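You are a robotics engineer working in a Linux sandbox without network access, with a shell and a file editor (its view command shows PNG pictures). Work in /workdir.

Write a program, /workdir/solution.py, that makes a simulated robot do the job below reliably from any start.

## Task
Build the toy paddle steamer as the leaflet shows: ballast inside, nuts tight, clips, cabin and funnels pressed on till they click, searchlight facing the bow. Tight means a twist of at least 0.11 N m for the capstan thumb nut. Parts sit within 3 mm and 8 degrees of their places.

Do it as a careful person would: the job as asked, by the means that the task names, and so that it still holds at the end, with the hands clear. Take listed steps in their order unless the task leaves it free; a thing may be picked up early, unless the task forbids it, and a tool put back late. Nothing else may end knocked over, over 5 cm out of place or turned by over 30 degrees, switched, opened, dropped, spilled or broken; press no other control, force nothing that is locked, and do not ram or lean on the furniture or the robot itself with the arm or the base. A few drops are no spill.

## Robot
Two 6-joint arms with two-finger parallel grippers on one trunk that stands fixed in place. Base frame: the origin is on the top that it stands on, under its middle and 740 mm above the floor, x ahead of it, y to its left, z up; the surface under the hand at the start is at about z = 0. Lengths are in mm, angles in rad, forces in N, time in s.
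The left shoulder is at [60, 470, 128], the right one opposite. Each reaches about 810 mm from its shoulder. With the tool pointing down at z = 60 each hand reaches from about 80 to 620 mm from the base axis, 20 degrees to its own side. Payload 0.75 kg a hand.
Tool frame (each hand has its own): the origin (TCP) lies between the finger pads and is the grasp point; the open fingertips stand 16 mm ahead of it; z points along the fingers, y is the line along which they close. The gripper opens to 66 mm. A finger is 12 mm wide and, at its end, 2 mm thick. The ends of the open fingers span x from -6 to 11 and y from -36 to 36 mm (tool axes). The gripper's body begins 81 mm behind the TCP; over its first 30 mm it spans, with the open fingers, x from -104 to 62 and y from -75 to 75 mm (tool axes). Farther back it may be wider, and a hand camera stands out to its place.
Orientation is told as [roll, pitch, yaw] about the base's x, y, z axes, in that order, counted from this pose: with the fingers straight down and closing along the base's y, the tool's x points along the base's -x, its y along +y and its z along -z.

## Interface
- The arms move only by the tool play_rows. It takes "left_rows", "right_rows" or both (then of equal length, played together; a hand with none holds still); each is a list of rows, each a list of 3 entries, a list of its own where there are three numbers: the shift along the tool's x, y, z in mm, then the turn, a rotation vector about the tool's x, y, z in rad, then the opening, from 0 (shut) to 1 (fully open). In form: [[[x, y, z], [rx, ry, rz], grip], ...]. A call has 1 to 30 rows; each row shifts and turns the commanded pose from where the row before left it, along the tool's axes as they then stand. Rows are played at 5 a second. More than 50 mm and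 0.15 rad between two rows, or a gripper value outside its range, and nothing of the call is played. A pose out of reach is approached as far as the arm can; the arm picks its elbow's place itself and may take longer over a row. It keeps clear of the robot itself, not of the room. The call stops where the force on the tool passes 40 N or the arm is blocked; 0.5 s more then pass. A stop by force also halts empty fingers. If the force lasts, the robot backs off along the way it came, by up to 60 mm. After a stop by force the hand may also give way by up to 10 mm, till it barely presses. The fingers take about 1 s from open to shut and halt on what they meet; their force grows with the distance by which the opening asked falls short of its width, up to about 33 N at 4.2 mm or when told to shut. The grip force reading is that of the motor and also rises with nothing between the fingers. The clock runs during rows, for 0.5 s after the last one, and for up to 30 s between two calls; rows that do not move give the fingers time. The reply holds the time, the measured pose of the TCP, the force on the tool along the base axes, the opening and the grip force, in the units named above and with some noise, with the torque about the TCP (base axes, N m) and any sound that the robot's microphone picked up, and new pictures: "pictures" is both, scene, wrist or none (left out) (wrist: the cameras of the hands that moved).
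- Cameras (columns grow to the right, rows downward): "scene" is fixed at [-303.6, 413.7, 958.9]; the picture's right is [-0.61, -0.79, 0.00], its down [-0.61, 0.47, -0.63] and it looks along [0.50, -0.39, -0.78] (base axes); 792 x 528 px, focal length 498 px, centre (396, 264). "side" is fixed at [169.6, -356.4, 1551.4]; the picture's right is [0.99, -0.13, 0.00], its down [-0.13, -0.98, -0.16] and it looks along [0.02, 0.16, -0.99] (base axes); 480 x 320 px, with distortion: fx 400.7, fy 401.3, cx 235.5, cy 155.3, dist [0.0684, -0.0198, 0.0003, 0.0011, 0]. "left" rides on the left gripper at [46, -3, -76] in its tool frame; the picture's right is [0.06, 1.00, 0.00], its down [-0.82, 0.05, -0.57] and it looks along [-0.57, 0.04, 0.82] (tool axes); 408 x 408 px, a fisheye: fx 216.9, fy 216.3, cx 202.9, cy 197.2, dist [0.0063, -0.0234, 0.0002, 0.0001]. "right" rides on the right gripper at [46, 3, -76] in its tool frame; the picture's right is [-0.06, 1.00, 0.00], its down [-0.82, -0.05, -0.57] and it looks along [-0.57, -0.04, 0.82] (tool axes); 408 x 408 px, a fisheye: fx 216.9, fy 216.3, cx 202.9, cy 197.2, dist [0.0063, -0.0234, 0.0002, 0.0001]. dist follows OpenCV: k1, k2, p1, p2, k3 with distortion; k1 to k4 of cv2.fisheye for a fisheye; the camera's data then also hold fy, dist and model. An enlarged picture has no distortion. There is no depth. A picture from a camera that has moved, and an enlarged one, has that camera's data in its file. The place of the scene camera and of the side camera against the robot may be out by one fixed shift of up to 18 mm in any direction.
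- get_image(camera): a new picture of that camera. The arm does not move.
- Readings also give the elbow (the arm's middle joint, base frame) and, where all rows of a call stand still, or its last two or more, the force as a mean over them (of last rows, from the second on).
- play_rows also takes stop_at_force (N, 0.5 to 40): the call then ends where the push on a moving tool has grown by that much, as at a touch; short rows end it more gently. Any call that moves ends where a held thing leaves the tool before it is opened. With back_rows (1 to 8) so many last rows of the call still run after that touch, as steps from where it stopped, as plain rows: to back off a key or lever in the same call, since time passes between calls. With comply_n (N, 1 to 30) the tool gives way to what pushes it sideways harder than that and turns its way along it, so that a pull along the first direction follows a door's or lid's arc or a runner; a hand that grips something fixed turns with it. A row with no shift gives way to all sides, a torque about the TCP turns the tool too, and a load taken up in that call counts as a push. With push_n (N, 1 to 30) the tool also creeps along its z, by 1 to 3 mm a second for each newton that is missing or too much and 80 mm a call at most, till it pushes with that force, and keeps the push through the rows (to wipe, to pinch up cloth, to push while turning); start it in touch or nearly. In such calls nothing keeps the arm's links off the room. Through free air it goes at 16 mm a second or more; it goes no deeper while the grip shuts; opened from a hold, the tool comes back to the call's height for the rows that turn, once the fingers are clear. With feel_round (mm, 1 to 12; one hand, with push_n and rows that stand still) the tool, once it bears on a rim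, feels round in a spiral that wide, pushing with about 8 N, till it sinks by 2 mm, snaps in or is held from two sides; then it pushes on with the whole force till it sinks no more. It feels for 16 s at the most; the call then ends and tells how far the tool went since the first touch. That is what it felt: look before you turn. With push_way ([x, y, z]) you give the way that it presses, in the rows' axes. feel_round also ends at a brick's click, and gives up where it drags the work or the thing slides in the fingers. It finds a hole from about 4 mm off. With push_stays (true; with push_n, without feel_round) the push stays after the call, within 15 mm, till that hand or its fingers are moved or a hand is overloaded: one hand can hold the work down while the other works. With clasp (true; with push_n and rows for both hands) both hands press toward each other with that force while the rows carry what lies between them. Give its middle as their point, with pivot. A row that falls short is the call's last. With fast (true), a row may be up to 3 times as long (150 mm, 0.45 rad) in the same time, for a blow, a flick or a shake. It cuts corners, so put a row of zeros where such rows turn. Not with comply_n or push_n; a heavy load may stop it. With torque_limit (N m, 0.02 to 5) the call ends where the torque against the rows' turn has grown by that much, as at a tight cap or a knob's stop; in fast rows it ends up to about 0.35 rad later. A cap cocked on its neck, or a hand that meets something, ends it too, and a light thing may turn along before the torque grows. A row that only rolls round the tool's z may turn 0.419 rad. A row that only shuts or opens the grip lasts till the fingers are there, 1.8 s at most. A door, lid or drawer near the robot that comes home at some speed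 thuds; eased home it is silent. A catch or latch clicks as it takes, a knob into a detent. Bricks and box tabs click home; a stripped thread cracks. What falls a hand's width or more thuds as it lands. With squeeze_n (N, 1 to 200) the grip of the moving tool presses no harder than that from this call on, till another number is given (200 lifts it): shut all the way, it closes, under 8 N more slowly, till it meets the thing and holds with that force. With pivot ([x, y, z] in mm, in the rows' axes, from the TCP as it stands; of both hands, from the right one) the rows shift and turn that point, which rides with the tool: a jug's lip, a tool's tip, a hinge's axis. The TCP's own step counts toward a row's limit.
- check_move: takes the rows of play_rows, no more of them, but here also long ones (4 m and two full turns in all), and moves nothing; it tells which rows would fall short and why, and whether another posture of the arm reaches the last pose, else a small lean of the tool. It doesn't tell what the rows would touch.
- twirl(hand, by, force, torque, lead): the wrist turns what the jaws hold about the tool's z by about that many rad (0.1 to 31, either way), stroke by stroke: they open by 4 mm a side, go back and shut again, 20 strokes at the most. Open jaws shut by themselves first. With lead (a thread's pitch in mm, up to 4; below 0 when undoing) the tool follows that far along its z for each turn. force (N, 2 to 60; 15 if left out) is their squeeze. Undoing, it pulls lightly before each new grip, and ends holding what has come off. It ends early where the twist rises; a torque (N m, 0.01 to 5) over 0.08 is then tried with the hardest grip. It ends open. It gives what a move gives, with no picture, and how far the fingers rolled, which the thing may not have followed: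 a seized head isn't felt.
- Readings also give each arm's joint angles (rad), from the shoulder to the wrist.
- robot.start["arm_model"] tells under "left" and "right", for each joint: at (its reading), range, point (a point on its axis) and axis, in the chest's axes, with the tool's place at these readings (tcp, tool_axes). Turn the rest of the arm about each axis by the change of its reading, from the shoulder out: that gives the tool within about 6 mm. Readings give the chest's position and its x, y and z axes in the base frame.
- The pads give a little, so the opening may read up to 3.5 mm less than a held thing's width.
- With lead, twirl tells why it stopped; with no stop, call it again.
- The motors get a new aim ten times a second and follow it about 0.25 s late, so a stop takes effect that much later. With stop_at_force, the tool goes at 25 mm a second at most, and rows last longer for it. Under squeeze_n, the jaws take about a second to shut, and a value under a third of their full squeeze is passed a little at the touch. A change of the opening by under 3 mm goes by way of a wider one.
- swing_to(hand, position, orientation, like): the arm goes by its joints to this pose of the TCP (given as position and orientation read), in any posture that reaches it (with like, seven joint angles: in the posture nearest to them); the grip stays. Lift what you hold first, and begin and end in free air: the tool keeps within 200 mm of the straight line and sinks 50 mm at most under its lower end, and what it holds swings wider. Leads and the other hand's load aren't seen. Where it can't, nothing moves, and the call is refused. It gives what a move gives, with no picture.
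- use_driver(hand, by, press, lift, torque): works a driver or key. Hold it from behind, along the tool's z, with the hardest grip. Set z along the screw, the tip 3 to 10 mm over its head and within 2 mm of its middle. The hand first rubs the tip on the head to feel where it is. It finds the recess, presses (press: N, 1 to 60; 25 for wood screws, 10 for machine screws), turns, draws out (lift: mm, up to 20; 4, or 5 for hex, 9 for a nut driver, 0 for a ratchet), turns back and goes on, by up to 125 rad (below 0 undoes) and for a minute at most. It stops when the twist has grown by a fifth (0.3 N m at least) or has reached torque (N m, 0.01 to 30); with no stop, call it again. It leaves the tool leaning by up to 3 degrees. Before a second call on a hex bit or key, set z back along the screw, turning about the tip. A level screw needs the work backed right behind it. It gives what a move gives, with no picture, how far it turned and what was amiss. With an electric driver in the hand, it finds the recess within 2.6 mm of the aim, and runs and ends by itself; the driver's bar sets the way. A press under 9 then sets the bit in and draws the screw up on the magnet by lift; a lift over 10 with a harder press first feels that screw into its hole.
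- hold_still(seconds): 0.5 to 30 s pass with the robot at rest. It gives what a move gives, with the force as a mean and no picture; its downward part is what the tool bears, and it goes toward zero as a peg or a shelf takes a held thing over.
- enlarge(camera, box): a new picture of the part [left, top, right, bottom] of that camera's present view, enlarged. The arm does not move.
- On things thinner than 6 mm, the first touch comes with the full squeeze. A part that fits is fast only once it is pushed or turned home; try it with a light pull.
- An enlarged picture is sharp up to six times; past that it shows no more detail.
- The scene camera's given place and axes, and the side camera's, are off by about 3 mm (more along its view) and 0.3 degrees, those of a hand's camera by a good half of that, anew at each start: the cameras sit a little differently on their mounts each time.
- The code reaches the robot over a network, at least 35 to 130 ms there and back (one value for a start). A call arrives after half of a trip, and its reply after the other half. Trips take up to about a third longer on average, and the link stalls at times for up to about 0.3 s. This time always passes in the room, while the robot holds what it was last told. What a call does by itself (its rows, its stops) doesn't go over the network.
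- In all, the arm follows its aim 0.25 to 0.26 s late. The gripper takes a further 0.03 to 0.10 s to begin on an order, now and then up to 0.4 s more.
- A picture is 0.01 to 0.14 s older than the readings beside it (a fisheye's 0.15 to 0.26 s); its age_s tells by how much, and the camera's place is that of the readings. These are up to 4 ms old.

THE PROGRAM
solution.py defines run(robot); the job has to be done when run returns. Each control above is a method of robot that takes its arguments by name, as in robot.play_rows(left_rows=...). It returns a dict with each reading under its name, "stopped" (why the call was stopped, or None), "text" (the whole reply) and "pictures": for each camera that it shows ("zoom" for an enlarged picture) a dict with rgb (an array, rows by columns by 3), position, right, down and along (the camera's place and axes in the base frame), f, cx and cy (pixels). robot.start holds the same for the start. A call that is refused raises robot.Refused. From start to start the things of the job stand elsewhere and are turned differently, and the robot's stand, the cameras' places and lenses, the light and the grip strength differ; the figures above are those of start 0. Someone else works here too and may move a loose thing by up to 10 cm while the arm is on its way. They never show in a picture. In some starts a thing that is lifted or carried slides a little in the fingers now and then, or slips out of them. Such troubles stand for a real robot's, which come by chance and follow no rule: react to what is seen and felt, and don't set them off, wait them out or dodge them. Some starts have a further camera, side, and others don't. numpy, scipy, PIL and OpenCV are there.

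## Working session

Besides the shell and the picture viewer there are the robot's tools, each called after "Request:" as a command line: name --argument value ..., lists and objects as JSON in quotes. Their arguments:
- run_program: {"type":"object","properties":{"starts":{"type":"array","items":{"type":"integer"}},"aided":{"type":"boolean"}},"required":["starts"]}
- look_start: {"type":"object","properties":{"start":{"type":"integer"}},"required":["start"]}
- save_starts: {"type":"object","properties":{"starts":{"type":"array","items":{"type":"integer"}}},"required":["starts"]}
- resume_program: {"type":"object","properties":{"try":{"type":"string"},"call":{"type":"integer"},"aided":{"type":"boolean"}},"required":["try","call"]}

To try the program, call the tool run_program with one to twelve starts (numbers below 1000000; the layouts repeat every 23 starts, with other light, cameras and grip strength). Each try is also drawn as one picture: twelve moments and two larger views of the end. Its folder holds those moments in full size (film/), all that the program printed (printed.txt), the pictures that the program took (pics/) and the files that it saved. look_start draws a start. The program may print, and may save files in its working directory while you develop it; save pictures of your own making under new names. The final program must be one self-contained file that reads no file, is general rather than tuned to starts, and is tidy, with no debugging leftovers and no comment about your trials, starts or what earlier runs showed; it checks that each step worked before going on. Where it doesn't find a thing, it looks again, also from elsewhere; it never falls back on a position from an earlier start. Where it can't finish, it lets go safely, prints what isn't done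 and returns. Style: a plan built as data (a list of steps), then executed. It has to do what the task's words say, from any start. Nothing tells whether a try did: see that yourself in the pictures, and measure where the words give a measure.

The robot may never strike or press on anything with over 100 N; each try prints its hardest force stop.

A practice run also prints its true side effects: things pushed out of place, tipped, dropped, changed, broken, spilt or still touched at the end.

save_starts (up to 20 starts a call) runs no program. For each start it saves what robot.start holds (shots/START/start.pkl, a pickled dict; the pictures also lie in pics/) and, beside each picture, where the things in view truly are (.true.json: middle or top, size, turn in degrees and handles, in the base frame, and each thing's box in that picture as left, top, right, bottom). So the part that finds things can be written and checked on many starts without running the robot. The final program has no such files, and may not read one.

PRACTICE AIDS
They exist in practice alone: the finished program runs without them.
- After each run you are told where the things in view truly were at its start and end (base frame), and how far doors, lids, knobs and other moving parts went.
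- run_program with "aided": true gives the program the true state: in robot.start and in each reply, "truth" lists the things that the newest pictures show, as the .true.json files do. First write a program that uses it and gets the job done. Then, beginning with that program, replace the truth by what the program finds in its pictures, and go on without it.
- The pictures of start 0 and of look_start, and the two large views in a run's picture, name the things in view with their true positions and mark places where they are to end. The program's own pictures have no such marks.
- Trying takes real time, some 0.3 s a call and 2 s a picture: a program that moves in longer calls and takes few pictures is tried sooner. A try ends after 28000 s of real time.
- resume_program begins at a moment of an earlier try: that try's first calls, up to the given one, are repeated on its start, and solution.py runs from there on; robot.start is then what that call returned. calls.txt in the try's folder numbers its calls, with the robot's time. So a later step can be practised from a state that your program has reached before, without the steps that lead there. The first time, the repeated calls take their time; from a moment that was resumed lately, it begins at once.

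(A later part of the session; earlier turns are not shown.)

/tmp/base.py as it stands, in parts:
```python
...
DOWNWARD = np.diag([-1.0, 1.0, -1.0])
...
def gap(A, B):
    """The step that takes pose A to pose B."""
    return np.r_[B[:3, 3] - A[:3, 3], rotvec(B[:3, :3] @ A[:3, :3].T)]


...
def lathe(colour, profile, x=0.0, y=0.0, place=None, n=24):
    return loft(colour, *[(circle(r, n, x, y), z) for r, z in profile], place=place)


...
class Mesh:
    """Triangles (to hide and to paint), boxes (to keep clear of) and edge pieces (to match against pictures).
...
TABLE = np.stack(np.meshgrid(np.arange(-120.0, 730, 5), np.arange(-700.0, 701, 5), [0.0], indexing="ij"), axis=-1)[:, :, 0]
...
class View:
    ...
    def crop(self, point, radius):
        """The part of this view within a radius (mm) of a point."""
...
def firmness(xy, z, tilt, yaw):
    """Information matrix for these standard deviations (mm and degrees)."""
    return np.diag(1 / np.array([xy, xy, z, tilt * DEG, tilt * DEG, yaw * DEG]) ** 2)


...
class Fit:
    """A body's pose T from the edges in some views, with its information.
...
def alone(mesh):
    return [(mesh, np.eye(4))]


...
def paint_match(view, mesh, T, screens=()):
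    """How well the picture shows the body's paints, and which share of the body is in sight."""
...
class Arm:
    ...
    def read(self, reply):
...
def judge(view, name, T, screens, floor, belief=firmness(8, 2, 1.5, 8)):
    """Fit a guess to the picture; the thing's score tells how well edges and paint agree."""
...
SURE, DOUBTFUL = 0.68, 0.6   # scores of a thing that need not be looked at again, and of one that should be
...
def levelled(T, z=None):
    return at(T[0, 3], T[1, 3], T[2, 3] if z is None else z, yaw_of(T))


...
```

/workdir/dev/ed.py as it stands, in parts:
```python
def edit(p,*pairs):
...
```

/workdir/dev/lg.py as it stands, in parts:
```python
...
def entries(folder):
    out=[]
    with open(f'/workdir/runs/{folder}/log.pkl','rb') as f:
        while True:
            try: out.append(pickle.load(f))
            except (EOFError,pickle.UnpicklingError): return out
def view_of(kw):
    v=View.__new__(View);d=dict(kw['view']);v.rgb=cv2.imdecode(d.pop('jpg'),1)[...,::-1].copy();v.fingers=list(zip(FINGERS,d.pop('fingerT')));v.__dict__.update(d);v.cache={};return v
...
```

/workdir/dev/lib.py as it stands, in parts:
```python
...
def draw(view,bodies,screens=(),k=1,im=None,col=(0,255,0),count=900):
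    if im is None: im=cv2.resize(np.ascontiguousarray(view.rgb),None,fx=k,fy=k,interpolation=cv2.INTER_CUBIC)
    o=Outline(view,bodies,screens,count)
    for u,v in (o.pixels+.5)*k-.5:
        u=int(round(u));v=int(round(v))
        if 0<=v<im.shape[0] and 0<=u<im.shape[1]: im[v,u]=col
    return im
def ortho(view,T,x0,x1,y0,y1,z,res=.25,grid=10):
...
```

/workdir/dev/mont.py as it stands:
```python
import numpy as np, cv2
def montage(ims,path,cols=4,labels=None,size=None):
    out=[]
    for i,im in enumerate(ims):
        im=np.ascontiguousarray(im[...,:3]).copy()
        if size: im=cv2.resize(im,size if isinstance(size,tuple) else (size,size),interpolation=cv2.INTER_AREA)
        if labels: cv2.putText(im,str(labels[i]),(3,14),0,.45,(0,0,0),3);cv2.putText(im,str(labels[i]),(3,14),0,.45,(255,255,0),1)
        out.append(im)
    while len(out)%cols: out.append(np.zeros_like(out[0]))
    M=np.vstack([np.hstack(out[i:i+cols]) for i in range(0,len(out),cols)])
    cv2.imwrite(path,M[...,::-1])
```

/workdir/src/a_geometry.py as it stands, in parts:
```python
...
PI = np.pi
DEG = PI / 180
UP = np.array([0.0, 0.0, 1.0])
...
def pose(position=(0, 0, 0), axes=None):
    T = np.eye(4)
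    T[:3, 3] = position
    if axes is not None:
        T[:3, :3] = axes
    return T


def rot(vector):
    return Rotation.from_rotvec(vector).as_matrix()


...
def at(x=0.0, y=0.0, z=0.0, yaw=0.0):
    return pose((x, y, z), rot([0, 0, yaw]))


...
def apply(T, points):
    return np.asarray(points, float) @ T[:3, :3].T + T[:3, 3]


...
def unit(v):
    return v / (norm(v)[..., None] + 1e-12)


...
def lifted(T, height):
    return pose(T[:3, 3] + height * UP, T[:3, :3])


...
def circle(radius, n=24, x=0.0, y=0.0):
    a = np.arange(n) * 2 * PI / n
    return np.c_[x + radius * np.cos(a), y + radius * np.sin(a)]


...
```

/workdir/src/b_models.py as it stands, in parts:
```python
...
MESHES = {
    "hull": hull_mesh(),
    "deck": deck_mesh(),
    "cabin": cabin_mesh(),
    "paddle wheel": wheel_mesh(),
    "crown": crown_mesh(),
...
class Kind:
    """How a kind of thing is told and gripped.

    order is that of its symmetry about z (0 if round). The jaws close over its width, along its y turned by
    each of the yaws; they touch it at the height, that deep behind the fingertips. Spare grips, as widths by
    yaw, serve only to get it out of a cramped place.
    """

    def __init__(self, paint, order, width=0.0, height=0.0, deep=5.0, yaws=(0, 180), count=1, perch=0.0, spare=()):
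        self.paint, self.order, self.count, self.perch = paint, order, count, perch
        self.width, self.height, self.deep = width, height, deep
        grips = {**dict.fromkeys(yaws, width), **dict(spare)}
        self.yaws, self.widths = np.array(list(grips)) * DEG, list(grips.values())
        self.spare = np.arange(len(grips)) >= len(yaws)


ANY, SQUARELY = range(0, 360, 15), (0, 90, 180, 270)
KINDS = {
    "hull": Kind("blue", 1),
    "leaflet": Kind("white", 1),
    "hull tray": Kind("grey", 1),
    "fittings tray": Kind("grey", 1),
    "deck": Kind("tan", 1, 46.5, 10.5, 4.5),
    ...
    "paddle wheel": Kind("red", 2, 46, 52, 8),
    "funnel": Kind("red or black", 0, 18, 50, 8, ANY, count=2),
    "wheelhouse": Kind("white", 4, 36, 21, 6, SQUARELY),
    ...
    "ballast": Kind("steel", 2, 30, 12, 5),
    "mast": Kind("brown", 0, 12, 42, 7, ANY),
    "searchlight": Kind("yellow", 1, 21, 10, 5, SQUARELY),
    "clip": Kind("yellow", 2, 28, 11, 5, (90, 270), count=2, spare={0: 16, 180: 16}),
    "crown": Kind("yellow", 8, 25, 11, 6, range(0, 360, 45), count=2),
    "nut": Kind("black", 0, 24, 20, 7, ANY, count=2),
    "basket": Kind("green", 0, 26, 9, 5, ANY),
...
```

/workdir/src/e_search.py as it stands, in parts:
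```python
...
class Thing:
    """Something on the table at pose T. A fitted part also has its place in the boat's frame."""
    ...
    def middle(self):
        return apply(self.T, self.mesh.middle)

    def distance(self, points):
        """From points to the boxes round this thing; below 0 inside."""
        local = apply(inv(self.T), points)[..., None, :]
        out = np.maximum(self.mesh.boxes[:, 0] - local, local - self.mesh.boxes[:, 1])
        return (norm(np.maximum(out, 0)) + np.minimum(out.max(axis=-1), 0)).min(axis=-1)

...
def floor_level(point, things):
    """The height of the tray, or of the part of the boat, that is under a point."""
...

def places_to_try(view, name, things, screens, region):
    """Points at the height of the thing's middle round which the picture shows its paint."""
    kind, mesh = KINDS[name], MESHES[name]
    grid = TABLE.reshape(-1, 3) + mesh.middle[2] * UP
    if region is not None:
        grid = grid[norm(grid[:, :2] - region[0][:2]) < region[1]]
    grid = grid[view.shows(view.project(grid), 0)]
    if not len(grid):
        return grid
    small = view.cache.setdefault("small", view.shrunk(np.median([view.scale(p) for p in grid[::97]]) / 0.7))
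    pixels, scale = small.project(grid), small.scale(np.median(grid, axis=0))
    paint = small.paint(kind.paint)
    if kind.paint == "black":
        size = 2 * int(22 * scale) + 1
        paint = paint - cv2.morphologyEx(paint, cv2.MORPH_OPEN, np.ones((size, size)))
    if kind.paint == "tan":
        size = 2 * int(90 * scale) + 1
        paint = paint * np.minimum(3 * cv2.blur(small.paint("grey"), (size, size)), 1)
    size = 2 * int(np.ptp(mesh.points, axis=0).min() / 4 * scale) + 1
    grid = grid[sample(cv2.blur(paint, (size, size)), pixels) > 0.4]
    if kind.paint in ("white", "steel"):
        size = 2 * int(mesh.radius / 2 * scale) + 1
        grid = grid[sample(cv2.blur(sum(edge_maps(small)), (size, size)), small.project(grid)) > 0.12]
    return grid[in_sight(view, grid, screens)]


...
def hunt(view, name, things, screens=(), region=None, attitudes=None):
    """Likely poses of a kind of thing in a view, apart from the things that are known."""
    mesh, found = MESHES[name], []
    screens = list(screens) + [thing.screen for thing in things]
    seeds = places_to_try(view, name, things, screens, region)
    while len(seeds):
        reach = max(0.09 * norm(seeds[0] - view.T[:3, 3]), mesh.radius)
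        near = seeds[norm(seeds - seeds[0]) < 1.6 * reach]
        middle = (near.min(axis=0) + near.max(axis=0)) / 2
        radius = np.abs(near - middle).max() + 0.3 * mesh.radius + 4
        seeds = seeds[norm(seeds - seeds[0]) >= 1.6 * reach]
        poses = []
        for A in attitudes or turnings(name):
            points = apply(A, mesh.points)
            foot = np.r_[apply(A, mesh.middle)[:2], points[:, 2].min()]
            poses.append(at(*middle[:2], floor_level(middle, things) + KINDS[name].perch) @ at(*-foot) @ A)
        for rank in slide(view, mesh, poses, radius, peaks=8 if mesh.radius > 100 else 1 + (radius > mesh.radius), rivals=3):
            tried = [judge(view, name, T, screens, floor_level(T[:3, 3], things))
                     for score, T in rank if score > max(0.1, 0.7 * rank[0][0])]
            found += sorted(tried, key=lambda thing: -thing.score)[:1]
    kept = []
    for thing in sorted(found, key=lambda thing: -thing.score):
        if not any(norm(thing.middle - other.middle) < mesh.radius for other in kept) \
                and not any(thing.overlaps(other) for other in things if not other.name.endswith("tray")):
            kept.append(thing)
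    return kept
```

```bash
cd /workdir && grep -n "attitudes\|turnings\|hunt(" src/*.py | cut -c1-170; cat dev/lib.py | head -30; grep -n "^#\(15[5-9]\|16[0-9]\|29[0-6]\|417\) " runs/031_start91/log.txt | cut -c1-150; sed -n 1,120p src/a_geometry.py
```

```text
src/e_search.py:48:def turnings(name):
src/e_search.py:49:    """Upright attitudes of a kind of thing that look different."""
src/e_search.py:96:def hunt(view, name, things, screens=(), region=None, attitudes=None):
src/e_search.py:108:        for A in attitudes or turnings(name):
src/f_bench.py:86:            found = [thing for name in group if name in names for thing in hunt(view, name, sure, screens, region)
src/h_job.py:100:            for hull in hunt(scene, "hull", [], scene.fingers, (np.array([300, 0]), 280)):
src/h_job.py:110:        self.bench.things = [self.hull] + hunt(scene, "leaflet", [], scene.fingers, (np.array([600, 0]), 220))[:1]
src/h_job.py:124:            self.bench.things += hunt(scene, name, self.bench.things, scene.fingers, region=(np.array(middle), 200))[:1]
src/h_job.py:222:        guesses = [thing] + hunt(view, thing.name, others, view.fingers, (thing.middle, margin + 10))[:2]
import sys,pickle,json,glob,os
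sys.path.insert(0,'/workdir/dev')
for _f in sorted(glob.glob('/workdir/src/*.py')): exec(compile(open(_f).read(),_f,'exec'))
from mont import montage
log=trace=lambda *a,**k:None
np.set_printoptions(precision=2,suppress=True,linewidth=170)
def loadpic(path):
    d=json.load(open(path.replace('.png','.json')));d['rgb']=cv2.imread(path)[...,::-1].copy();return View(d)
def draw(view,bodies,screens=(),k=1,im=None,col=(0,255,0),count=900):
    if im is None: im=cv2.resize(np.ascontiguousarray(view.rgb),None,fx=k,fy=k,interpolation=cv2.INTER_CUBIC)
    o=Outline(view,bodies,screens,count)
    for u,v in (o.pixels+.5)*k-.5:
        u=int(round(u));v=int(round(v))
        if 0<=v<im.shape[0] and 0<=u<im.shape[1]: im[v,u]=col
    return im
def ortho(view,T,x0,x1,y0,y1,z,res=.25,grid=10):
    X,Y=np.meshgrid(np.arange(x0,x1,res),np.arange(y1,y0,-res))
    uv=view.project(apply(T,np.stack([X,Y,np.full_like(X,z)],-1))).astype(np.float32)
    im=cv2.remap(np.ascontiguousarray(view.rgb),uv[...,0],uv[...,1],cv2.INTER_CUBIC)
    if grid:
        for x in range(int(np.ceil(x0/grid))*grid,int(x1),grid):
            for y in range(int(np.ceil((y0+1)/grid))*grid,int(y1),grid):
                cv2.circle(im,(int((x-x0)/res),int((y1-y)/res)),1 if (x%50 or y%50) else 3,(255,255,255),-1)
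    return im
167:#155 t515 c321 down name=nut z=2.97
168:#156 t520 c324 plan name=nut cost=0.24 lean=0.0 yaw=150.0 side=left at=[100.21,31.85,0.0] relay=None
169:#157 t530 c327 locate name=nut score=0.03 moved=[-0.04,-2.12,0.02,0.0,0.0,0.0]
170:#158 t530 c327 trouble what=Missing('the nut is not where it was')
171:#159 t539 c330 inspect side=left point=[100.21,31.85,0.0]
172:#160 t543 c346 plan name=nut cost=10.22 lean=20.0 yaw=90.0 side=left at=[579.33,252.91,0.08] relay=[440.0,250.0,4.0]
173:#161 t552 c349 locate name=nut score=0.88 moved=[-0.9,0.54,0.15,-0.0,0.01,0.0]
174:#162 t556 c352 close name=nut score=0.88 moved=[-0.21,-0.03,-0.42,0.01,0.0,-0.02]
175:#163 t560 c355 grip name=nut width=22.4 miss=[0.19,0.64,-0.12,0.0,0.0,-0.0] shift=[-0.01,-0.31,0.48,-0.0,0.0,0.0]
176:#164 t570 c359 held name=nut support=[0.98,0.98] seen=212 moved=[0.14,0.24,-0.36,-0.0,-0.0,-0.0]
177:#165 t574 c361 down name=nut z=-0.45
178:#166 t579 c364 plan name=nut cost=0.0 lean=0.0 yaw=105.0 side=left at=[439.34,250.81,4.0] relay=None
179:#167 t581 c366 locate name=nut score=0.76 moved=[-0.6,0.79,0.3,0.0,0.0,-0.0]
180:#168 t587 c370 close name=nut score=0.9 moved=[-0.02,-0.11,-0.61,-0.0,0.0,-0.06]
181:#169 t590 c372 grip name=nut width=22.1 miss=[0.06,-0.82,0.19,-0.0,-0.0,0.0] shift=[0.18,-0.1,-0.22,-0.0,0.0,-0.0]
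304:#290 t1186 c734 inspect side=left point=[-49.55,56.82,0.0]
305:#291 t1186 c734 plan name=nut cost=10.69 lean=20.0 yaw=45.0 side=left at=[28.18,70.4,-1.32] relay=[100.0,30.0,0.0]
306:#292 t1201 c737 locate name=nut score=0.32 moved=[-0.47,0.57,0.28,0.0,0.03,0.0]
307:#293 t1201 c737 trouble what=Missing('the nut is not where it was')
308:#294 t1203 c739 inspect side=left point=[27.79,70.37,0.0]
309:#295 t1211 c757 inspect side=left point=[335.0,425.0,0.0]
310:#296 t1214 c759 inspect side=left point=[542.1,394.63,0.0]
431:#417 t1811 c1073 locate name=nut score=0.34 moved=[2.89,-3.26,0.59,0.01,0.0,-0.0]
"""Builds the toy paddle steamer with two arms, steered by model-based vision."""
import collections
import copy
import itertools

import cv2
import numpy as np
from scipy.optimize import least_squares
from scipy.spatial.transform import Rotation

PI = np.pi
DEG = PI / 180
UP = np.array([0.0, 0.0, 1.0])
DOWNWARD = np.diag([-1.0, 1.0, -1.0])


# ---------------------------------------------------------------- poses (4 x 4, mm)

def pose(position=(0, 0, 0), axes=None):
    T = np.eye(4)
    T[:3, 3] = position
    if axes is not None:
        T[:3, :3] = axes
    return T


def rot(vector):
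    return Rotation.from_rotvec(vector).as_matrix()


def rotvec(axes):
    return Rotation.from_matrix(axes[:3, :3]).as_rotvec()


def at(x=0.0, y=0.0, z=0.0, yaw=0.0):
    return pose((x, y, z), rot([0, 0, yaw]))


def inv(T):
    return pose(-T[:3, :3].T @ T[:3, 3], T[:3, :3].T)


def apply(T, points):
    return np.asarray(points, float) @ T[:3, :3].T + T[:3, 3]


def yaw_of(T):
    return np.arctan2(T[1, 0] - T[0, 1], T[0, 0] + T[1, 1])


def wrap(angle, period=2 * PI):
    return (angle + period / 2) % period - period / 2


def norm(v):
    return np.linalg.norm(v, axis=-1)


def unit(v):
    return v / (norm(v)[..., None] + 1e-12)


def nudged(T, step):
    """T shifted and turned about its own origin, along the outer frame's axes."""
    return pose(T[:3, 3] + step[:3], rot(step[3:]) @ T[:3, :3])


def gap(A, B):
    """The step that takes pose A to pose B."""
    return np.r_[B[:3, 3] - A[:3, 3], rotvec(B[:3, :3] @ A[:3, :3].T)]


def lifted(T, height):
    return pose(T[:3, 3] + height * UP, T[:3, :3])


# ---------------------------------------------------------------- meshes

def circle(radius, n=24, x=0.0, y=0.0):
    a = np.arange(n) * 2 * PI / n
    return np.c_[x + radius * np.cos(a), y + radius * np.sin(a)]


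def rectangle(length, width, x=0.0, y=0.0):
    return np.array([[1, 1], [-1, 1], [-1, -1], [1, -1]]) * [length / 2, width / 2] + [x, y]


def rounded(length, width, radius, x=0.0):
    arc = np.arange(4) * PI / 6
    corners = rectangle(length - 2 * radius, width - 2 * radius, x)
    return np.concatenate([c + radius * np.c_[np.cos(arc + k * PI / 2), np.sin(arc + k * PI / 2)]
                           for k, c in enumerate(corners)])


def spoked(outlines, centre):
    """Convex outlines, each given corners on the same rays from a centre."""
    spokes = np.concatenate(outlines) - centre
    angles = np.unique(np.arctan2(spokes[:, 1], spokes[:, 0]).round(6))
    rays = np.c_[np.cos(angles), np.sin(angles)]
    result = []
    for outline in outlines:
        normals = (np.roll(outline, -1, axis=0) - outline)[:, ::-1] * [1, -1]
        reach = np.sum(normals * (outline - centre), axis=1) / np.maximum(rays @ normals.T, 1e-9)
        result.append(centre + rays * reach.min(axis=1, keepdims=True))
    return result


def loft(colour, *levels, place=None):
    """A surface through closed outlines (points, z): from below outwards, up, then inwards."""
    loops = np.array([np.c_[outline, np.full(len(outline), z)] for outline, z in levels])
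    colours = [colour] * (len(loops) - 1) if isinstance(colour, str) else list(colour)
    return (loops if place is None else apply(place, loops)), colours


def lathe(colour, profile, x=0.0, y=0.0, place=None, n=24):
    return loft(colour, *[(circle(r, n, x, y), z) for r, z in profile], place=place)


def prism(colour, outline, low, high, place=None):
    hub = np.tile(np.mean(outline, axis=0), (len(outline), 1))
```

```bash
cd /workdir && cat src/d_arm.py
```

```text
# ---------------------------------------------------------------- arms

STIFFNESS = np.array([160.0, 200.0, 400.0, 58.0, 145.0, 14.0]) * 1000   # N mm per rad, joint by joint
SLACK = np.array([1.8, 16.0, 6.0, 1.5, 2.2, 2.0]) / 1000                # half of each joint's friction band, rad
OFFSET_SPREAD = np.array([1.0, 2.0, 2.0, 3.0, 3.0, 3.0]) * DEG          # how far the joints may be from their readings
FULL_OPENING = 66.0
BEARING = 14.0   # N of upward force that friction alone does not show


class Trouble(Exception):
    """A step cannot go on as planned."""


class NoWay(Trouble):
    """The arm has not moved, as it finds no clear way."""


class Balked(Trouble):
    """The hand does not get to where it is sent."""


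class Lost(Trouble):
    """The part has left the fingers."""


class Listening:
    """The robot, with a count of the snap fits that its microphone has heard take and come loose."""

    def __init__(self, robot):
        self.robot, self.start = robot, robot.start
        self.snaps, self.pops, self.popped_last = 0, 0, False

    def call(self, control, **arguments):
        try:
            reply = getattr(self.robot, control)(**arguments)
        except self.robot.Refused as refusal:
            raise Trouble(f"the robot refuses: {refusal}") from refusal
        heard = " ".join(line for line in reply.get("text", "").splitlines() if line.startswith("heard"))
        self.snaps += heard.count("snap")
        self.pops += heard.count("pop")
        if "snap" in heard or "pop" in heard:
            self.popped_last = heard.rfind("pop") > heard.rfind("snap")
        return reply

    def picture(self, camera, box=None):
        if box is None:
            return self.call("get_image", camera=camera)["pictures"][camera]
        return self.call("enlarge", camera=camera, box=box)["pictures"]["zoom"]


def turned(axis, angles):
    c, s = np.cos(angles), np.sin(angles)
    R = np.zeros(np.shape(angles) + (3, 3))
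    i, j = (axis + 1) % 3, (axis + 2) % 3
    R[..., axis, axis], R[..., i, i], R[..., j, j], R[..., j, i], R[..., i, j] = 1, c, c, s, -s
    return R


class Chain:
    """Base turn, two links and a roll-pitch-roll wrist. All joints at zero point straight up."""

    def __init__(self, model, chest, tool):
        used = [i for i, axis in enumerate(model["axis"]) if norm(np.array(axis)) > 0.5]
        points = apply(chest, np.array(model["point"])[used])
        self.shoulder = points[1]
        self.upper, self.fore = norm(points[2] - points[1]), norm(points[4] - points[2])
        self.hand = norm(apply(chest, model["tcp"]) - points[4])
        rest = np.array(model["at"])[used]
        signs = np.sign(np.sum(self.jacobian(self.solve(tool))[3:].T * np.array(model["axis"])[used], axis=1))
        q = self.solve(tool, signs * rest)
        limits = q[:, None] + signs[:, None] * (np.array(model["range"])[used] - rest[:, None])
        self.low, self.high = limits.min(axis=1), limits.max(axis=1)
        self.joints = lambda readings: q + signs * (np.array(readings)[used] - rest)

    def frames(self, q):
        """Each joint's axes after its turn, and the elbow, wrist and tool points."""
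        axes = [turned(2, q[..., 0])]
        for i, axis in enumerate((1, 1, 2, 1, 2), 1):
            axes.append(axes[-1] @ turned(axis, q[..., i]))
        elbow = self.shoulder + self.upper * axes[1][..., 2]
        wrist = elbow + self.fore * axes[2][..., 2]
        return axes, elbow, wrist, wrist + self.hand * axes[5][..., 2]

    def forward(self, q):
        axes, _, _, tip = self.frames(q)
        T = np.zeros(q.shape[:-1] + (4, 4))
        T[..., :3, :3], T[..., :3, 3], T[..., 3, 3] = axes[5], tip, 1
        return T

    def jacobian(self, q, point=None):
        axes, elbow, wrist, tip = self.frames(q)
        spins = np.array([R[:, k] for R, k in zip(axes, (2, 1, 1, 2, 1, 2))])
        pivots = np.array([self.shoulder, self.shoulder, elbow, wrist, wrist, wrist])
        return np.c_[np.cross(spins, (tip if point is None else point) - pivots), spins].T

    def solve(self, T, near=None):
        """Joint angles for tool poses, elbow up; not a number where they are out of reach."""
        w = T[..., :3, 3] - self.hand * T[..., :3, 2] - self.shoulder
        cosine = (np.sum(w ** 2, axis=-1) - self.upper ** 2 - self.fore ** 2) / (2 * self.upper * self.fore)
        bend = np.where(np.abs(cosine) < 1, np.arccos(np.clip(cosine, -1, 1)), np.nan)
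        turn = np.arctan2(w[..., 1], w[..., 0])
        lean = (np.arctan2(np.hypot(w[..., 0], w[..., 1]), w[..., 2])
                - np.arctan2(self.fore * np.sin(bend), self.upper + self.fore * cosine))
        R = np.swapaxes(turned(2, turn) @ turned(1, lean + bend), -1, -2) @ T[..., :3, :3]
        q = np.stack([turn, lean, bend, np.arctan2(R[..., 1, 2], R[..., 0, 2]),
                      np.arccos(np.clip(R[..., 2, 2], -1, 1)), np.arctan2(R[..., 2, 1], -R[..., 2, 0])], axis=-1)
        return q if near is None else near + wrap(q - near)

    def room(self, q):
        """How far the joints are from their limits and from stretched postures, in rad; below 0 if beyond."""
        room = np.minimum(q - np.maximum(self.low, [-2.1, -9, 0.3, -1.6, 0.2, -9]),
                          np.minimum(self.high, [2.1, 9, 9, 1.6, 9, 9]) - q).min(axis=-1)
        return np.nan_to_num(room, nan=-1.0)

    def elbow_corners(self, q):
        """Two points at the upper arm's far end, which stands out behind the elbow."""
        axes, elbow, _, _ = self.frames(q)
        return elbow[..., None, :] + np.array([[-59, 25, -12], [-59, -25, -12]]) @ np.swapaxes(axes[1], -1, -2)


def between(A, B, count):
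    """Poses along the straight way from A to B, without A."""
    step = gap(A, B)
    return np.array([nudged(A, step * k / count) for k in range(1, count + 1)])


class Arm:
    """One arm. Poses and joint angles are the true ones as far as the offsets are known."""

    def __init__(self, robot, side):
        self.robot, self.side, start = robot, side, robot.start
        chest = pose(start["chest position"], np.array(start["chest axes"]).T)
        self.chain = Chain(start["arm_model"][side], chest, self.told_pose(start))
        self.lens = View(start["pictures"][side])
        self.told_mount = inv(self.told_pose(start)) @ self.lens.T
        self.mount = self.told_mount.copy()
        self.offsets = np.zeros(6)
        self.opening, self.wood = 1.0, None
        self.read(start)
        self.forget_aim()

    def told_pose(self, reply):
        axes = Rotation.from_euler("xyz", reply[self.side + "_orientation"]).as_matrix() @ DOWNWARD
        return pose(reply[self.side + "_position"], axes)

    def read(self, reply):
        angles = self.chain.joints(reply[self.side + "_joint angles"])
        solved = self.chain.solve(self.told_pose(reply), angles)
        self.told = solved if np.all(np.abs(solved - angles) < 0.05) else angles
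        self.width = reply[self.side + "_gripper_width"]
        self.force = np.array(reply.get(self.side + "_mean force", reply[self.side + "_force"]))
        self.twist = -self.told_pose(reply)[:3, 2] @ reply[self.side + "_wrist_torque"]
        self.reply = reply  # dev
        trace(self)  # dev

    @property
    def q(self):
        return self.told + self.offsets

    @property
    def tool(self):
        return self.chain.forward(self.q)

    def wound_up(self):
        """How far the motors' aim lies beyond the first three joints, from the force they report."""
        wrist = self.chain.frames(self.told)[2]
        return -self.chain.jacobian(self.told, wrist)[:3].T @ self.force / STIFFNESS

    def forget_aim(self):
        """After a stop the motors' aim is no longer the one sent: reckon it anew."""
        self.aim = self.told + self.wound_up()
        self.edges = np.array([-SLACK, SLACK])
        self.heading = np.zeros(6)

    def send(self, aims, rest=1, **options):
        """Play the motors' aims, one a row where the row limits allow it. Returns why it stopped, if it did."""
        rows, before = [], self.chain.forward(self.aim)
        for T in self.chain.forward(np.array(aims)):
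            step = gap(before, T)
            count = int(max(norm(step[:3]) / 49, norm(step[3:]) / 0.147)) + 1
            for after in between(before, T, count):
                row = inv(before) @ after
                rows.append([row[:3, 3].tolist(), rotvec(row).tolist(), self.opening])
                before = after
        return self.play(rows, aims[-1], rest, **options)

    def roll(self, angle, pace=0.41, rest=2, **options):
        """Turn the last joint alone, by at most the pace a row."""
        count = int(abs(angle) / pace) + 1
        self.heading[5] = np.sign(angle)
        rows = [[[0, 0, 0], [0, 0, angle / count], self.opening]] * count
        return self.play(rows, self.aim + angle * np.eye(6)[5], rest, **options)

    def play(self, rows, aim, rest, **options):
        rows, fell_short = rows + [[[0, 0, 0], [0, 0, 0], self.opening]] * rest, False
        for first in range(0, len(rows), 30):
            reply = self.robot.call("play_rows", **{self.side + "_rows": rows[first:first + 30]}, **options)
            self.aim = np.array(aim)
            self.read(reply)
            fell_short |= "out of reach" in reply.get("text", "")
            if reply["stopped"]:
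                self.forget_aim()
                return reply["stopped"]
        if fell_short or np.any(np.abs(self.aim - self.told - self.wound_up()) > 0.15):
            self.forget_aim()
        return None

    def follow(self, path, rest=1, free=True):
        """Go along joint angles, always aiming past them by the friction that is in the way."""
        path, start = np.array(path) - self.offsets, self.told
        heading, lead, aims, turns = self.heading, self.aim - self.told, [], np.zeros(6, bool)
        moving = np.zeros(6, bool)
        for before, after in zip([start, *path], path):
            ahead = (after if len(path) > 12 else path[-1]) - before
            now = np.abs(ahead) > 0.0003
            turns = np.where(now, np.sign(ahead) != heading, turns) | (turns & (len(path) <= 12))
            heading = np.where(now, np.sign(ahead), heading)
            lead = np.where(now, np.where(heading > 0, self.edges[1], self.edges[0]), lead)
            moving |= now
            if not aims and turns.any():
                aims.append(start + lead)
            aims.append(after + lead)
        self.heading = heading
        stopped = self.send(aims, rest)
        if free and not stopped and self.heading.any() and self.force[2] < BEARING:
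            self.learn_friction(moving, turns & (np.abs(path[-1] - start) < 0.06))
        return stopped

    def learn_friction(self, moved, turned_back):
        """A joint that has just moved rests at one edge of its friction band."""
        for j in np.flatnonzero(moved):
            this = int(self.heading[j] > 0)
            change = self.aim[j] - self.told[j] - self.edges[this, j]
            width = self.edges[1, j] - self.edges[0, j] + self.heading[j] * change * turned_back[j]
            self.edges[this, j] += change
            self.edges[1 - this, j] = self.edges[this, j] - self.heading[j] * np.clip(width, 0.6 * SLACK[j], 3 * SLACK[j])

    def line(self, T, speed=150.0, rest=2, free=True):
        step = gap(self.tool, T)
        count = int(max(norm(step[:3]), 300 * norm(step[3:])) / (0.2 * speed)) + 1
        path = self.chain.solve(between(self.tool, T, count), self.q)
        if self.chain.room(path[-1]) < -0.1 or np.isnan(path).any():
            raise Trouble("a pose is out of reach")
        return self.follow(path, rest, free)

    def settle(self, T, within=1.2, speed=60.0, tries=3):
        """Bring the tool to a pose, correcting until the readings agree or it bears on something.

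        The large joints stick and overshoot, so the wrist corrects what it can, and each try asks for less.
        """
        miss = np.full(6, np.inf)
        for k in range(tries):
            by_wrist = abs(miss[2]) < within and norm(miss[:2]) < 3 and norm(miss[3:5]) < 1.5 * DEG
            if self.nudge(T[:3, 3], 0.8 * miss[[0, 1, 5]]) if by_wrist else self.line(T, speed, rest=3):
                raise Trouble("the arm was stopped on its way")
            miss = gap(self.tool, T)
            if self.force[2] > BEARING:
                return self.ease()
            if max(norm(miss[:3]), 80 * abs(miss[5]), 50 * norm(miss[3:5])) < within * (1 + 0.3 * k):
                break

    def rise(self, height):
        """Go straight up, or by the shoulder where the arm cannot."""
        try:
            self.line(lifted(self.tool, height), speed=80)
        except Trouble:
            self.dip(self.tool[:3, 3], -height)

    def wrist_turn(self, point, step):
        """The turns of the wrist's joints that shift a point of the tool in x and y and turn the tool about z."""
        return np.r_[0, 0, 0, np.linalg.solve(self.chain.jacobian(self.q, point)[[0, 1, 5], 3:], step)]

    def nudge(self, point, step, free=True):
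        """A fine correction by the wrist alone, whose joints have the least friction."""
        return self.follow([self.q + self.wrist_turn(point, step)], 3, free)

    def relax(self):
        """Take the aim of the shoulder and elbow into the middle of their friction, where they do not creep."""
        middle = self.told + self.edges.mean(axis=0)
        self.send([self.aim + (middle - self.aim) * [0, 1, 0.5, 0, 0, 0]], rest=2)

    def way_down(self, point):
        """How a point of the tool moves per mm that it sinks when the shoulder alone turns, and that turn."""
        swing = self.chain.jacobian(self.q, point)[:3, 1]
        return swing / -swing[2], -1 / swing[2]

    def dip(self, point, depth, straight_after=np.inf, rest=3):
        """Lower or raise a point of the tool by the shoulder alone: with the other joints at rest it strays least.

        Past a given depth the wrist makes up for the shoulder's arc.
        """
        way, turn = self.way_down(point)
        sunk = np.linspace(0, depth, int(abs(depth) / 4) + 2)
        aims = self.aim + np.maximum(sunk - straight_after, 0)[:, None] * self.wrist_turn(point, [-way[0], -way[1], 0])
        edge = self.told[1] + self.edges[int(depth > 0), 1]
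        aims[:, 1] = (max(edge, self.aim[1]) if depth > 0 else edge) + sunk * turn
        self.heading[1] = np.sign(depth)
        return self.send(aims, rest)

    def wiggle(self, point, angle):
        """Turn to and fro about the upright through a point, so that a part bearing on a rim can slide in."""
        turn = self.wrist_turn(point, [0, 0, angle])
        self.heading = np.zeros(6)
        return self.send([self.aim + share * turn for share in (0.5, 1, 1, 0, -1, -1, 0, 0.6, 0, -0.3, 0)], rest=3)

    def pressing(self, point, force):
        """The motors' aim at which the tool, resting as it is, pushes with a force at a point."""
        lead = self.chain.jacobian(self.q, point)[:3].T @ force / STIFFNESS
        return self.told + self.edges.mean(axis=0) + lead + np.clip(lead, -SLACK, SLACK)

    def press(self, point, newtons, rest=3):
        self.heading = np.zeros(6)
        return self.send(np.linspace(self.aim, self.pressing(point, -newtons * UP), 5)[1:], rest)

    def ease(self):
        """Stop pushing, and stay."""
        self.heading = np.zeros(6)
        self.send(np.linspace(self.aim, self.told + self.edges.mean(axis=0), 3)[1:])

    def grip(self, width, **options):
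        self.opening = float(np.clip(width / FULL_OPENING, 0, 1))
        self.send([self.aim], **options)

    def camera(self, q=None):
        return self.chain.forward(self.q if q is None else q) @ self.mount

    def fingers(self):
        return [(mesh, self.tool @ at(y=side * self.width / 2)) for mesh, side in zip(FINGERS, (1, -1))]

    def links(self, q):
        """Rough bodies of the whole arm, which hide the table from the fixed camera."""
        axes, elbow, _, tip = self.chain.frames(q)
        origins = self.chain.shoulder, self.chain.shoulder, elbow, tip
        return [(mesh, pose(origin, axes[k])) for mesh, origin, k in zip(LINKS, origins, (0, 1, 2, 5))]

    def placed(self, picture):
        view = View(picture, self.wood)
        view.told = self.chain.solve(view.T @ inv(self.told_mount), self.told)
        if not np.all(np.abs(view.told - self.told) < 0.05):
            view.told = self.told
        view.T, view.fingers = self.camera(view.told + self.offsets), self.fingers()
        return view

    def look(self, points=None, margin=6.0):
        """A picture of the hand's camera: the whole of it, or enlarged round some points."""
        self.lens.T = self.camera()
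        box = None if points is None else self.lens.box(points, margin)
        whole = box is None or box[2] - box[0] > 0.75 * self.lens.size[0]
        return self.placed(self.robot.picture(self.side, None if whole else box))
```

```bash
cd /workdir && python3 - <<'E'
import sys
sys.path.insert(0,'/workdir/dev'); from ed import edit
edit('src/b_models.py',
('''    yaw, serve only to get it out of a cramped place.
    """''','''    yaw, serve only to get it out of a cramped place. One that can fall over lies turned about its z by one of the rolls.
    """'''),
('''count=1, perch=0.0, spare=()):
        self.paint, self.order, self.count, self.perch = paint, order, count, perch''','''count=1, perch=0.0, spare=(), rolls=()):
        self.paint, self.order, self.count, self.perch, self.rolls = paint, order, count, perch, rolls'''),
('''18, 50, 8, ANY, count=2),''','''18, 50, 8, ANY, count=2, rolls=[0]),'''),
('''12, 42, 7, ANY),''','''12, 42, 7, ANY, rolls=[0]),'''),
('''21, 10, 5, SQUARELY),''','''21, 10, 5, SQUARELY, rolls=SQUARELY),'''),
('''24, 20, 7, ANY, count=2),''','''24, 20, 7, ANY, count=2, rolls=[0]),'''))
edit('src/e_search.py',
('''    def distance(self, points):''','''    @property
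    def lying(self):
        return self.T[2, 2] < 0.5

    def distance(self, points):'''),
('''def turnings(name):
    """Upright attitudes of a kind of thing that look different."""
    order = KINDS[name].order
''','''def turnings(name, lying):
    """Attitudes of a kind of thing, upright or on its side, that look different."""
    order, fall = KINDS[name].order, pose(axes=rot([0, PI / 2, 0]))
    if lying:
        return [at(yaw=a * DEG) @ fall @ at(yaw=roll * DEG) for roll in KINDS[name].rolls for a in np.arange(0, 360, 7.5)]
'''),
('''def places_to_try(view, name, things, screens, region):''','''def grounded(mesh, T, floor):
    """Pose T, raised or lowered till the body rests on a floor."""
    return lifted(T, floor - apply(T, mesh.points)[:, 2].min())


def places_to_try(view, name, height, screens, region):'''),
('''    grid = TABLE.reshape(-1, 3) + mesh.middle[2] * UP
''','''    grid = TABLE.reshape(-1, 3) + height * UP
'''),
('''region=None, attitudes=None):''','''region=None, lying=False):'''),
('''    mesh, found = MESHES[name], []
''','''    mesh, found = MESHES[name], []
    attitudes = [grounded(mesh, pose(-apply(A, mesh.middle)) @ A, 0) for A in turnings(name, lying)]
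'''),
('''places_to_try(view, name, things, screens, region)
    while''','''places_to_try(view, name, apply(attitudes[0], mesh.middle)[2], screens, region)
    while'''),
('''        poses = []
        for A in attitudes or turnings(name):
            points = apply(A, mesh.points)
            foot = np.r_[apply(A, mesh.middle)[:2], points[:, 2].min()]
            poses.append(at(*middle[:2], floor_level(middle, things) + KINDS[name].perch) @ at(*-foot) @ A)
''','''        poses = [at(*middle[:2], floor_level(middle, things) + KINDS[name].perch) @ A for A in attitudes]
'''))
E
cat > /tmp/t1.py <<'E'
exec(open('/workdir/dev/lg.py').read())
E=entries('031_start91')
import time
ims=[]
for n in (159,292,294,417):
    tag,kw=E[n];v=view_of(kw)
    things=[]
    for nm,T,s in E[159][1]['things']:
        if s>=SURE: things.append(Thing(nm,T,s))
    t=time.time()
    f=hunt(v,'nut',things,v.fingers,(np.array([100,30,0]),190),True)
    print(n,tag,round(time.time()-t,1),[(x.middle.round().tolist(),round(x.score,2),x.T[:3,2].round(2).tolist()) for x in f[:4]])
    x=f[0];c=v.crop(x.middle,30);k=380/c.size[0]
    ims.append(cv2.resize(draw(c,[x.body],[],k),(380,380)))
cv2.imwrite('/workdir/pics/m.png',np.hstack(ims)[...,::-1])
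E
python3 /tmp/t1.py; grep -n "self.middle" src/a_geometry.py
```

```text
159 inspect 0.7 [([37.0, 66.0, 10.0], 0.47, [-0.85, 0.53, 0.01]), ([16.0, -19.0, 13.0], 0.22, [-0.9, 0.42, 0.06]), ([-1.0, 23.0, 12.0], 0.21, [-0.02, 1.0, 0.0]), ([4.0, 1.0, 12.0], 0.16, [0.98, 0.19, -0.02])]
292 locate 0.2 [([36.0, 67.0, 10.0], 0.7, [-0.87, 0.46, 0.17]), ([25.0, 24.0, 8.0], 0.21, [0.7, 0.71, -0.06])]
294 inspect 0.7 [([38.0, 68.0, 14.0], 0.58, [-0.89, 0.46, 0.06]), ([-34.0, 15.0, 12.0], 0.34, [0.41, -0.91, 0.04]), ([-62.0, -15.0, 11.0], 0.27, [0.38, 0.92, 0.03]), ([6.0, -54.0, 13.0], 0.26, [-0.96, 0.27, -0.0])]
417 locate 0.2 [([38.0, 66.0, 7.0], 0.61, [-0.87, 0.48, 0.09]), ([20.0, 29.0, 10.0], 0.22, [0.62, 0.78, -0.1])]
178:        self.middle = (self.points.min(axis=0) + self.points.max(axis=0)) / 2
179:        self.radius = norm(self.points - self.middle).max()
190:        along = rays @ (self.middle - eye)
191:        near = np.flatnonzero((along ** 2 + self.radius ** 2 > np.sum((self.middle - eye) ** 2))
```

View /workdir/pics/m.png

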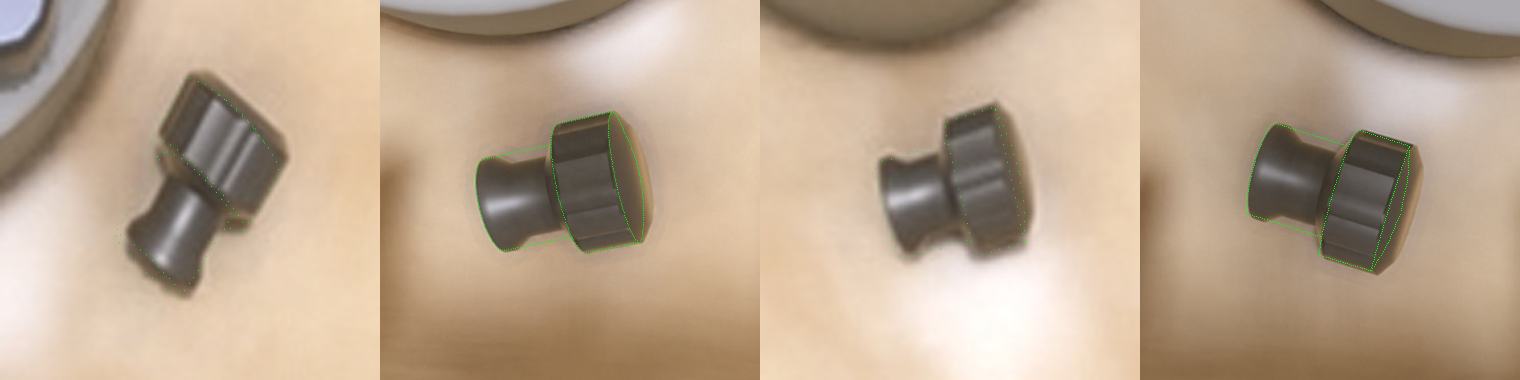

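```bash
cd /workdir && cat > /tmp/t2.py <<'E'
exec(open('/workdir/dev/lg.py').read())
E=entries('031_start91')
ims=[]
for n in (292,417):
    tag,kw=E[n];v=view_of(kw)
    x=hunt(v,'nut',[],v.fingers,(np.array([37,67,0]),30),True)[0]
    # plane through the axis facing the camera
    z=x.T[:3,2];s=unit(x.middle-v.T[:3,3]);y=unit(np.cross(s,z))
    print(np.degrees(np.arcsin(s@z)))
    T=pose(x.T[:3,3],np.c_[z,y,np.cross(z,y)])
    im=ortho(v,T,-5,33,-16,16,0,res=.05,grid=0)
    for X in range(-4,33,2):
        for Y in range(-14,16,2): cv2.circle(im,(int((X+5)/.05),int((16-Y)/.05)),3 if X%10==0 and Y%10==0 else 1,(0,255,0),-1)
    ims.append(im)
cv2.imwrite('/workdir/pics/m.png',np.hstack(ims)[...,::-1])
E
python3 /tmp/t2.py; sed -n 140,211p src/a_geometry.py
```

```text
-12.950172249868926
-8.746191008202118
        triangles, paint, edges = [], [], []
        self.boxes = np.array([(loops.min(axis=(0, 1)), loops.max(axis=(0, 1))) for loops, _ in (*lofts, *vague)])
        self.boxes = self.boxes[np.ptp(self.boxes, axis=1).min(axis=1) > 0.1]
        for number, (loops, colours) in enumerate((*lofts, *vague)):
            a, d = loops[:-1], loops[1:]
            b, c = np.roll(a, -1, axis=1), np.roll(d, -1, axis=1)
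            normal = unit(np.cross(c - a, d - b))
            for corners in ((a, b, c), (a, c, d)):
                triangles.append(np.stack(corners, axis=2).reshape(-1, 3, 3))
                paint += [colour for colour in colours for _ in range(a.shape[1])]
            if number >= len(lofts):
                continue
            for k, ring in enumerate(loops):
                low, high = max(k - 1, 0), min(k, len(colours) - 1)
                marked = low == high or colours[low] != colours[high]
                edges.append((ring, np.roll(ring, -1, axis=0), normal[low], normal[high], marked))
            for k in range(len(colours)):
                edges.append((a[k], d[k], normal[k], np.roll(normal[k], 1, axis=0), False))
        triangles = np.concatenate(triangles)
        normals = np.cross(triangles[:, 1] - triangles[:, 0], triangles[:, 2] - triangles[:, 0])
        solid = norm(normals) > 1e-6
        self.triangles, self.normals, self.paint = triangles[solid], unit(normals[solid]), np.array(paint)[solid]
        start, end, left, right = (np.concatenate([e[i] for e in edges]) for i in range(4))
        marked = np.concatenate([np.full(len(e[0]), e[4]) for e in edges])
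        bend = np.sum(left * right, axis=1)
        faced = (norm(end - start) > 1e-6) & (norm(left) > 0.5) & (norm(right) > 0.5)
        keep = np.flatnonzero(faced & (marked | (bend < 0.99995)))
        pieces = np.ceil(norm(end - start)[keep] / 4).astype(int)
        self.source = index = np.repeat(keep, pieces)
        self.share = 1 / np.repeat(pieces, pieces)
        self.begin = np.concatenate([np.arange(n) / n for n in pieces])
        self.ends = start, end
        self.run = (end - start)[index] * self.share[:, None]
        self.start = start[index] + (end - start)[index] * self.begin[:, None]
        self.left, self.right, self.sharp = left[index], right[index], (marked | (bend < 0.72))[index]
        convex = (np.sum(np.cross(left, right) * (end - start), axis=1) < 0) & (bend < 0.72) & (bend > -0.5)
        self.core = (-(left + right) / np.maximum(1 + bend, 0.5)[:, None] * convex[:, None])[index]
        self.points = np.unique(self.triangles.reshape(-1, 3).round(3), axis=0)
        self.middle = (self.points.min(axis=0) + self.points.max(axis=0)) / 2
        self.radius = norm(self.points - self.middle).max()
        area, chance = norm(normals[solid]), np.random.default_rng(0)
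        face = chance.choice(len(area), 500, p=area / area.sum())
        self.spots = np.sum(self.triangles[face] * chance.dirichlet([1, 1, 1], 500)[..., None], axis=1)
        self.spot_normals, self.spot_paint = self.normals[face], self.paint[face]

    def hides(self, eye, points):
        """Which of the points (own frame) lie behind this body, seen from the eye."""
        rays = points - eye
        reach = norm(rays)
        rays = rays / reach[:, None]
        along = rays @ (self.middle - eye)
        near = np.flatnonzero((along ** 2 + self.radius ** 2 > np.sum((self.middle - eye) ** 2))
                              & (along - self.radius < reach))
        hidden = np.zeros(len(points), bool)
        if len(near):
            depth = np.sum((self.triangles[:, 0] - eye) * self.normals, axis=1)
            front = depth < 0
            corners = self.triangles[front] - eye
            rays = rays[near]
            inside = np.ones((len(near), len(corners)), bool)
            for i in range(3):
                inside &= rays @ np.cross(corners[:, i], corners[:, i - 1]).T >= 0
            ray, face = np.nonzero(inside)
            slope = np.sum(rays[ray] * self.normals[front][face], axis=1)
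            hidden[near[ray[depth[front][face] / np.minimum(slope, -1e-9) < reach[near][ray] - 0.6]]] = True
        return hidden


def joined(bodies):
    """One mesh of several posed ones."""
    return Mesh(*[(apply(T, loops), colours) for mesh, T in bodies for loops, colours in mesh.lofts],
                vague=[(apply(T, loops), colours) for mesh, T in bodies for loops, colours in mesh.vague])
```

View /workdir/pics/m.png

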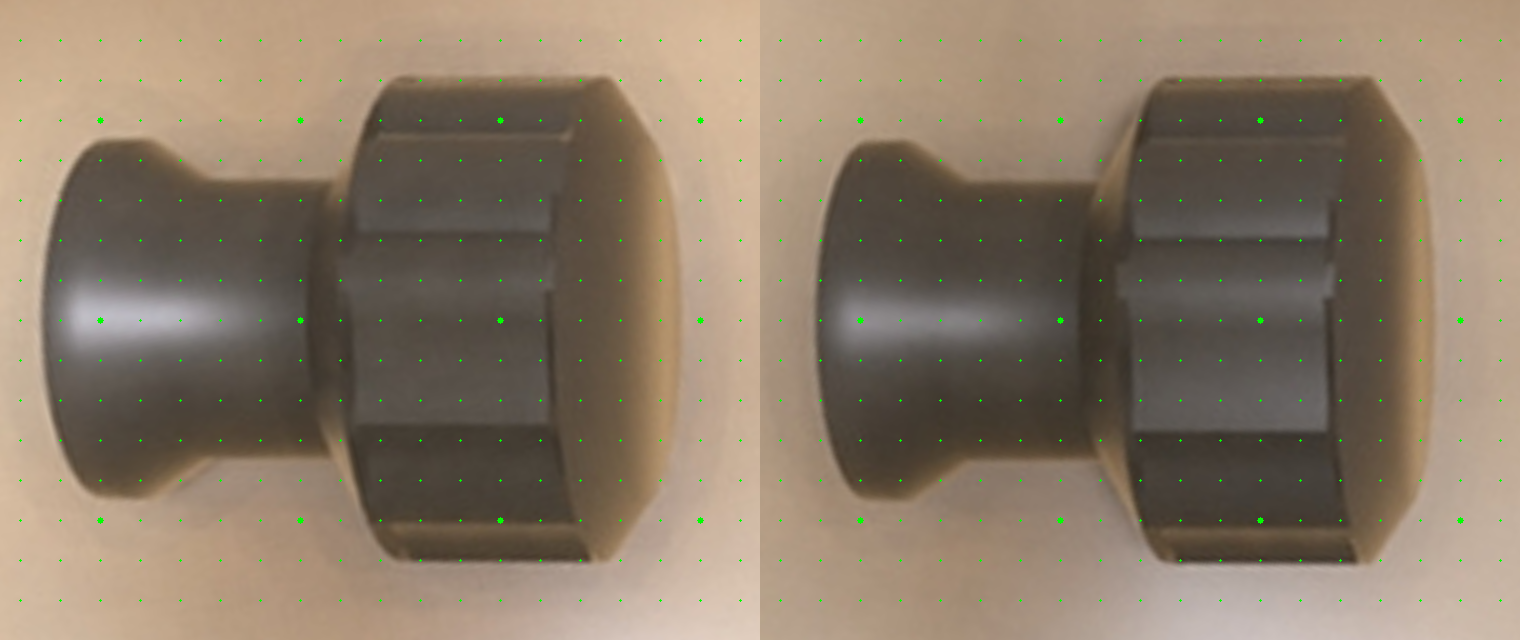

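```bash
cd /workdir && cat > /tmp/t3.py <<'E'
exec(open('/workdir/dev/lg.py').read())
old=MESHES['nut']
new=Mesh(lathe("black", [(0,0),(8.9,0),(8.9,2.2),(6.9,5),(6.9,12),(12,15),(12,25),(8.5,27.5),(0,28.3)]))
R=collections.defaultdict(list)
for f in sorted(glob.glob('/workdir/runs/031_start*'))+sorted(glob.glob('/workdir/runs/029_start*'))[:4]:
    E=entries(os.path.basename(f));seen=collections.Counter()
    for tag,kw in E:
        if tag=='scene':
            v=view_of(kw)
            for nm,T,s in kw['things']:
                if nm=='nut':
                    r=[]
                    for m in (old,new):
                        MESHES['nut']=m;x=judge(v,'nut',T,[],4);r+=[x.score,*gap(T,x.T)[:3]]
                    R[tag].append(r)
        if kw.get('name')=='nut' and 'view' in kw and tag in('locate','close','held','nut','seat') and seen[tag]<5:
            seen[tag]+=1;v=view_of(kw);r=[]
            for m in (old,new):
                x=Fit([v],alone(m),kw['T'],firmness(3,.5,.5,10),screens=v.fingers,reach=(2,1.2,.8,.5))
                r+=[min(x.support,x.all_round)*(.4+.6*paint_match(v,m,x.T,v.fingers)[0]),*(gap(kw['T'],x.T)[:3]@(levelled(v.T@pose(axes=DOWNWARD))[:3,:3]))]
            R[tag].append(r)
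for k,r in R.items():
    r=np.array(r);print(k,len(r),'old',np.percentile(r[:,0],[5,25,50]),'new',np.percentile(r[:,4],[5,25,50]),'shift',(r[:,5:]-r[:,1:4]).mean(0),(r[:,5:]-r[:,1:4]).std(0))
E
python3 /tmp/t3.py
```

```text
scene 24 old [0.64 0.7  0.75] new [0.66 0.74 0.78] shift [ 0.15  0.   -0.07] [0.1  0.1  0.08]
locate 50 old [0.64 0.86 0.89] new [0.63 0.87 0.9 ] shift [-0.    0.08 -0.04] [0.03 0.08 0.04]
close 48 old [0.82 0.86 0.88] new [0.83 0.87 0.89] shift [-0.01  0.09 -0.05] [0.05 0.2  0.1 ]
held 80 old [0.82 0.86 0.88] new [0.83 0.86 0.88] shift [ 0.    0.24 -0.15] [0.02 0.1  0.09]
nut 80 old [0.86 0.89 0.91] new [0.86 0.89 0.91] shift [-0.    0.18 -0.09] [0.02 0.03 0.02]
seat 31 old [0.88 0.89 0.89] new [0.88 0.89 0.9 ] shift [ 0.01  0.02 -0.02] [0.06 0.13 0.06]
```

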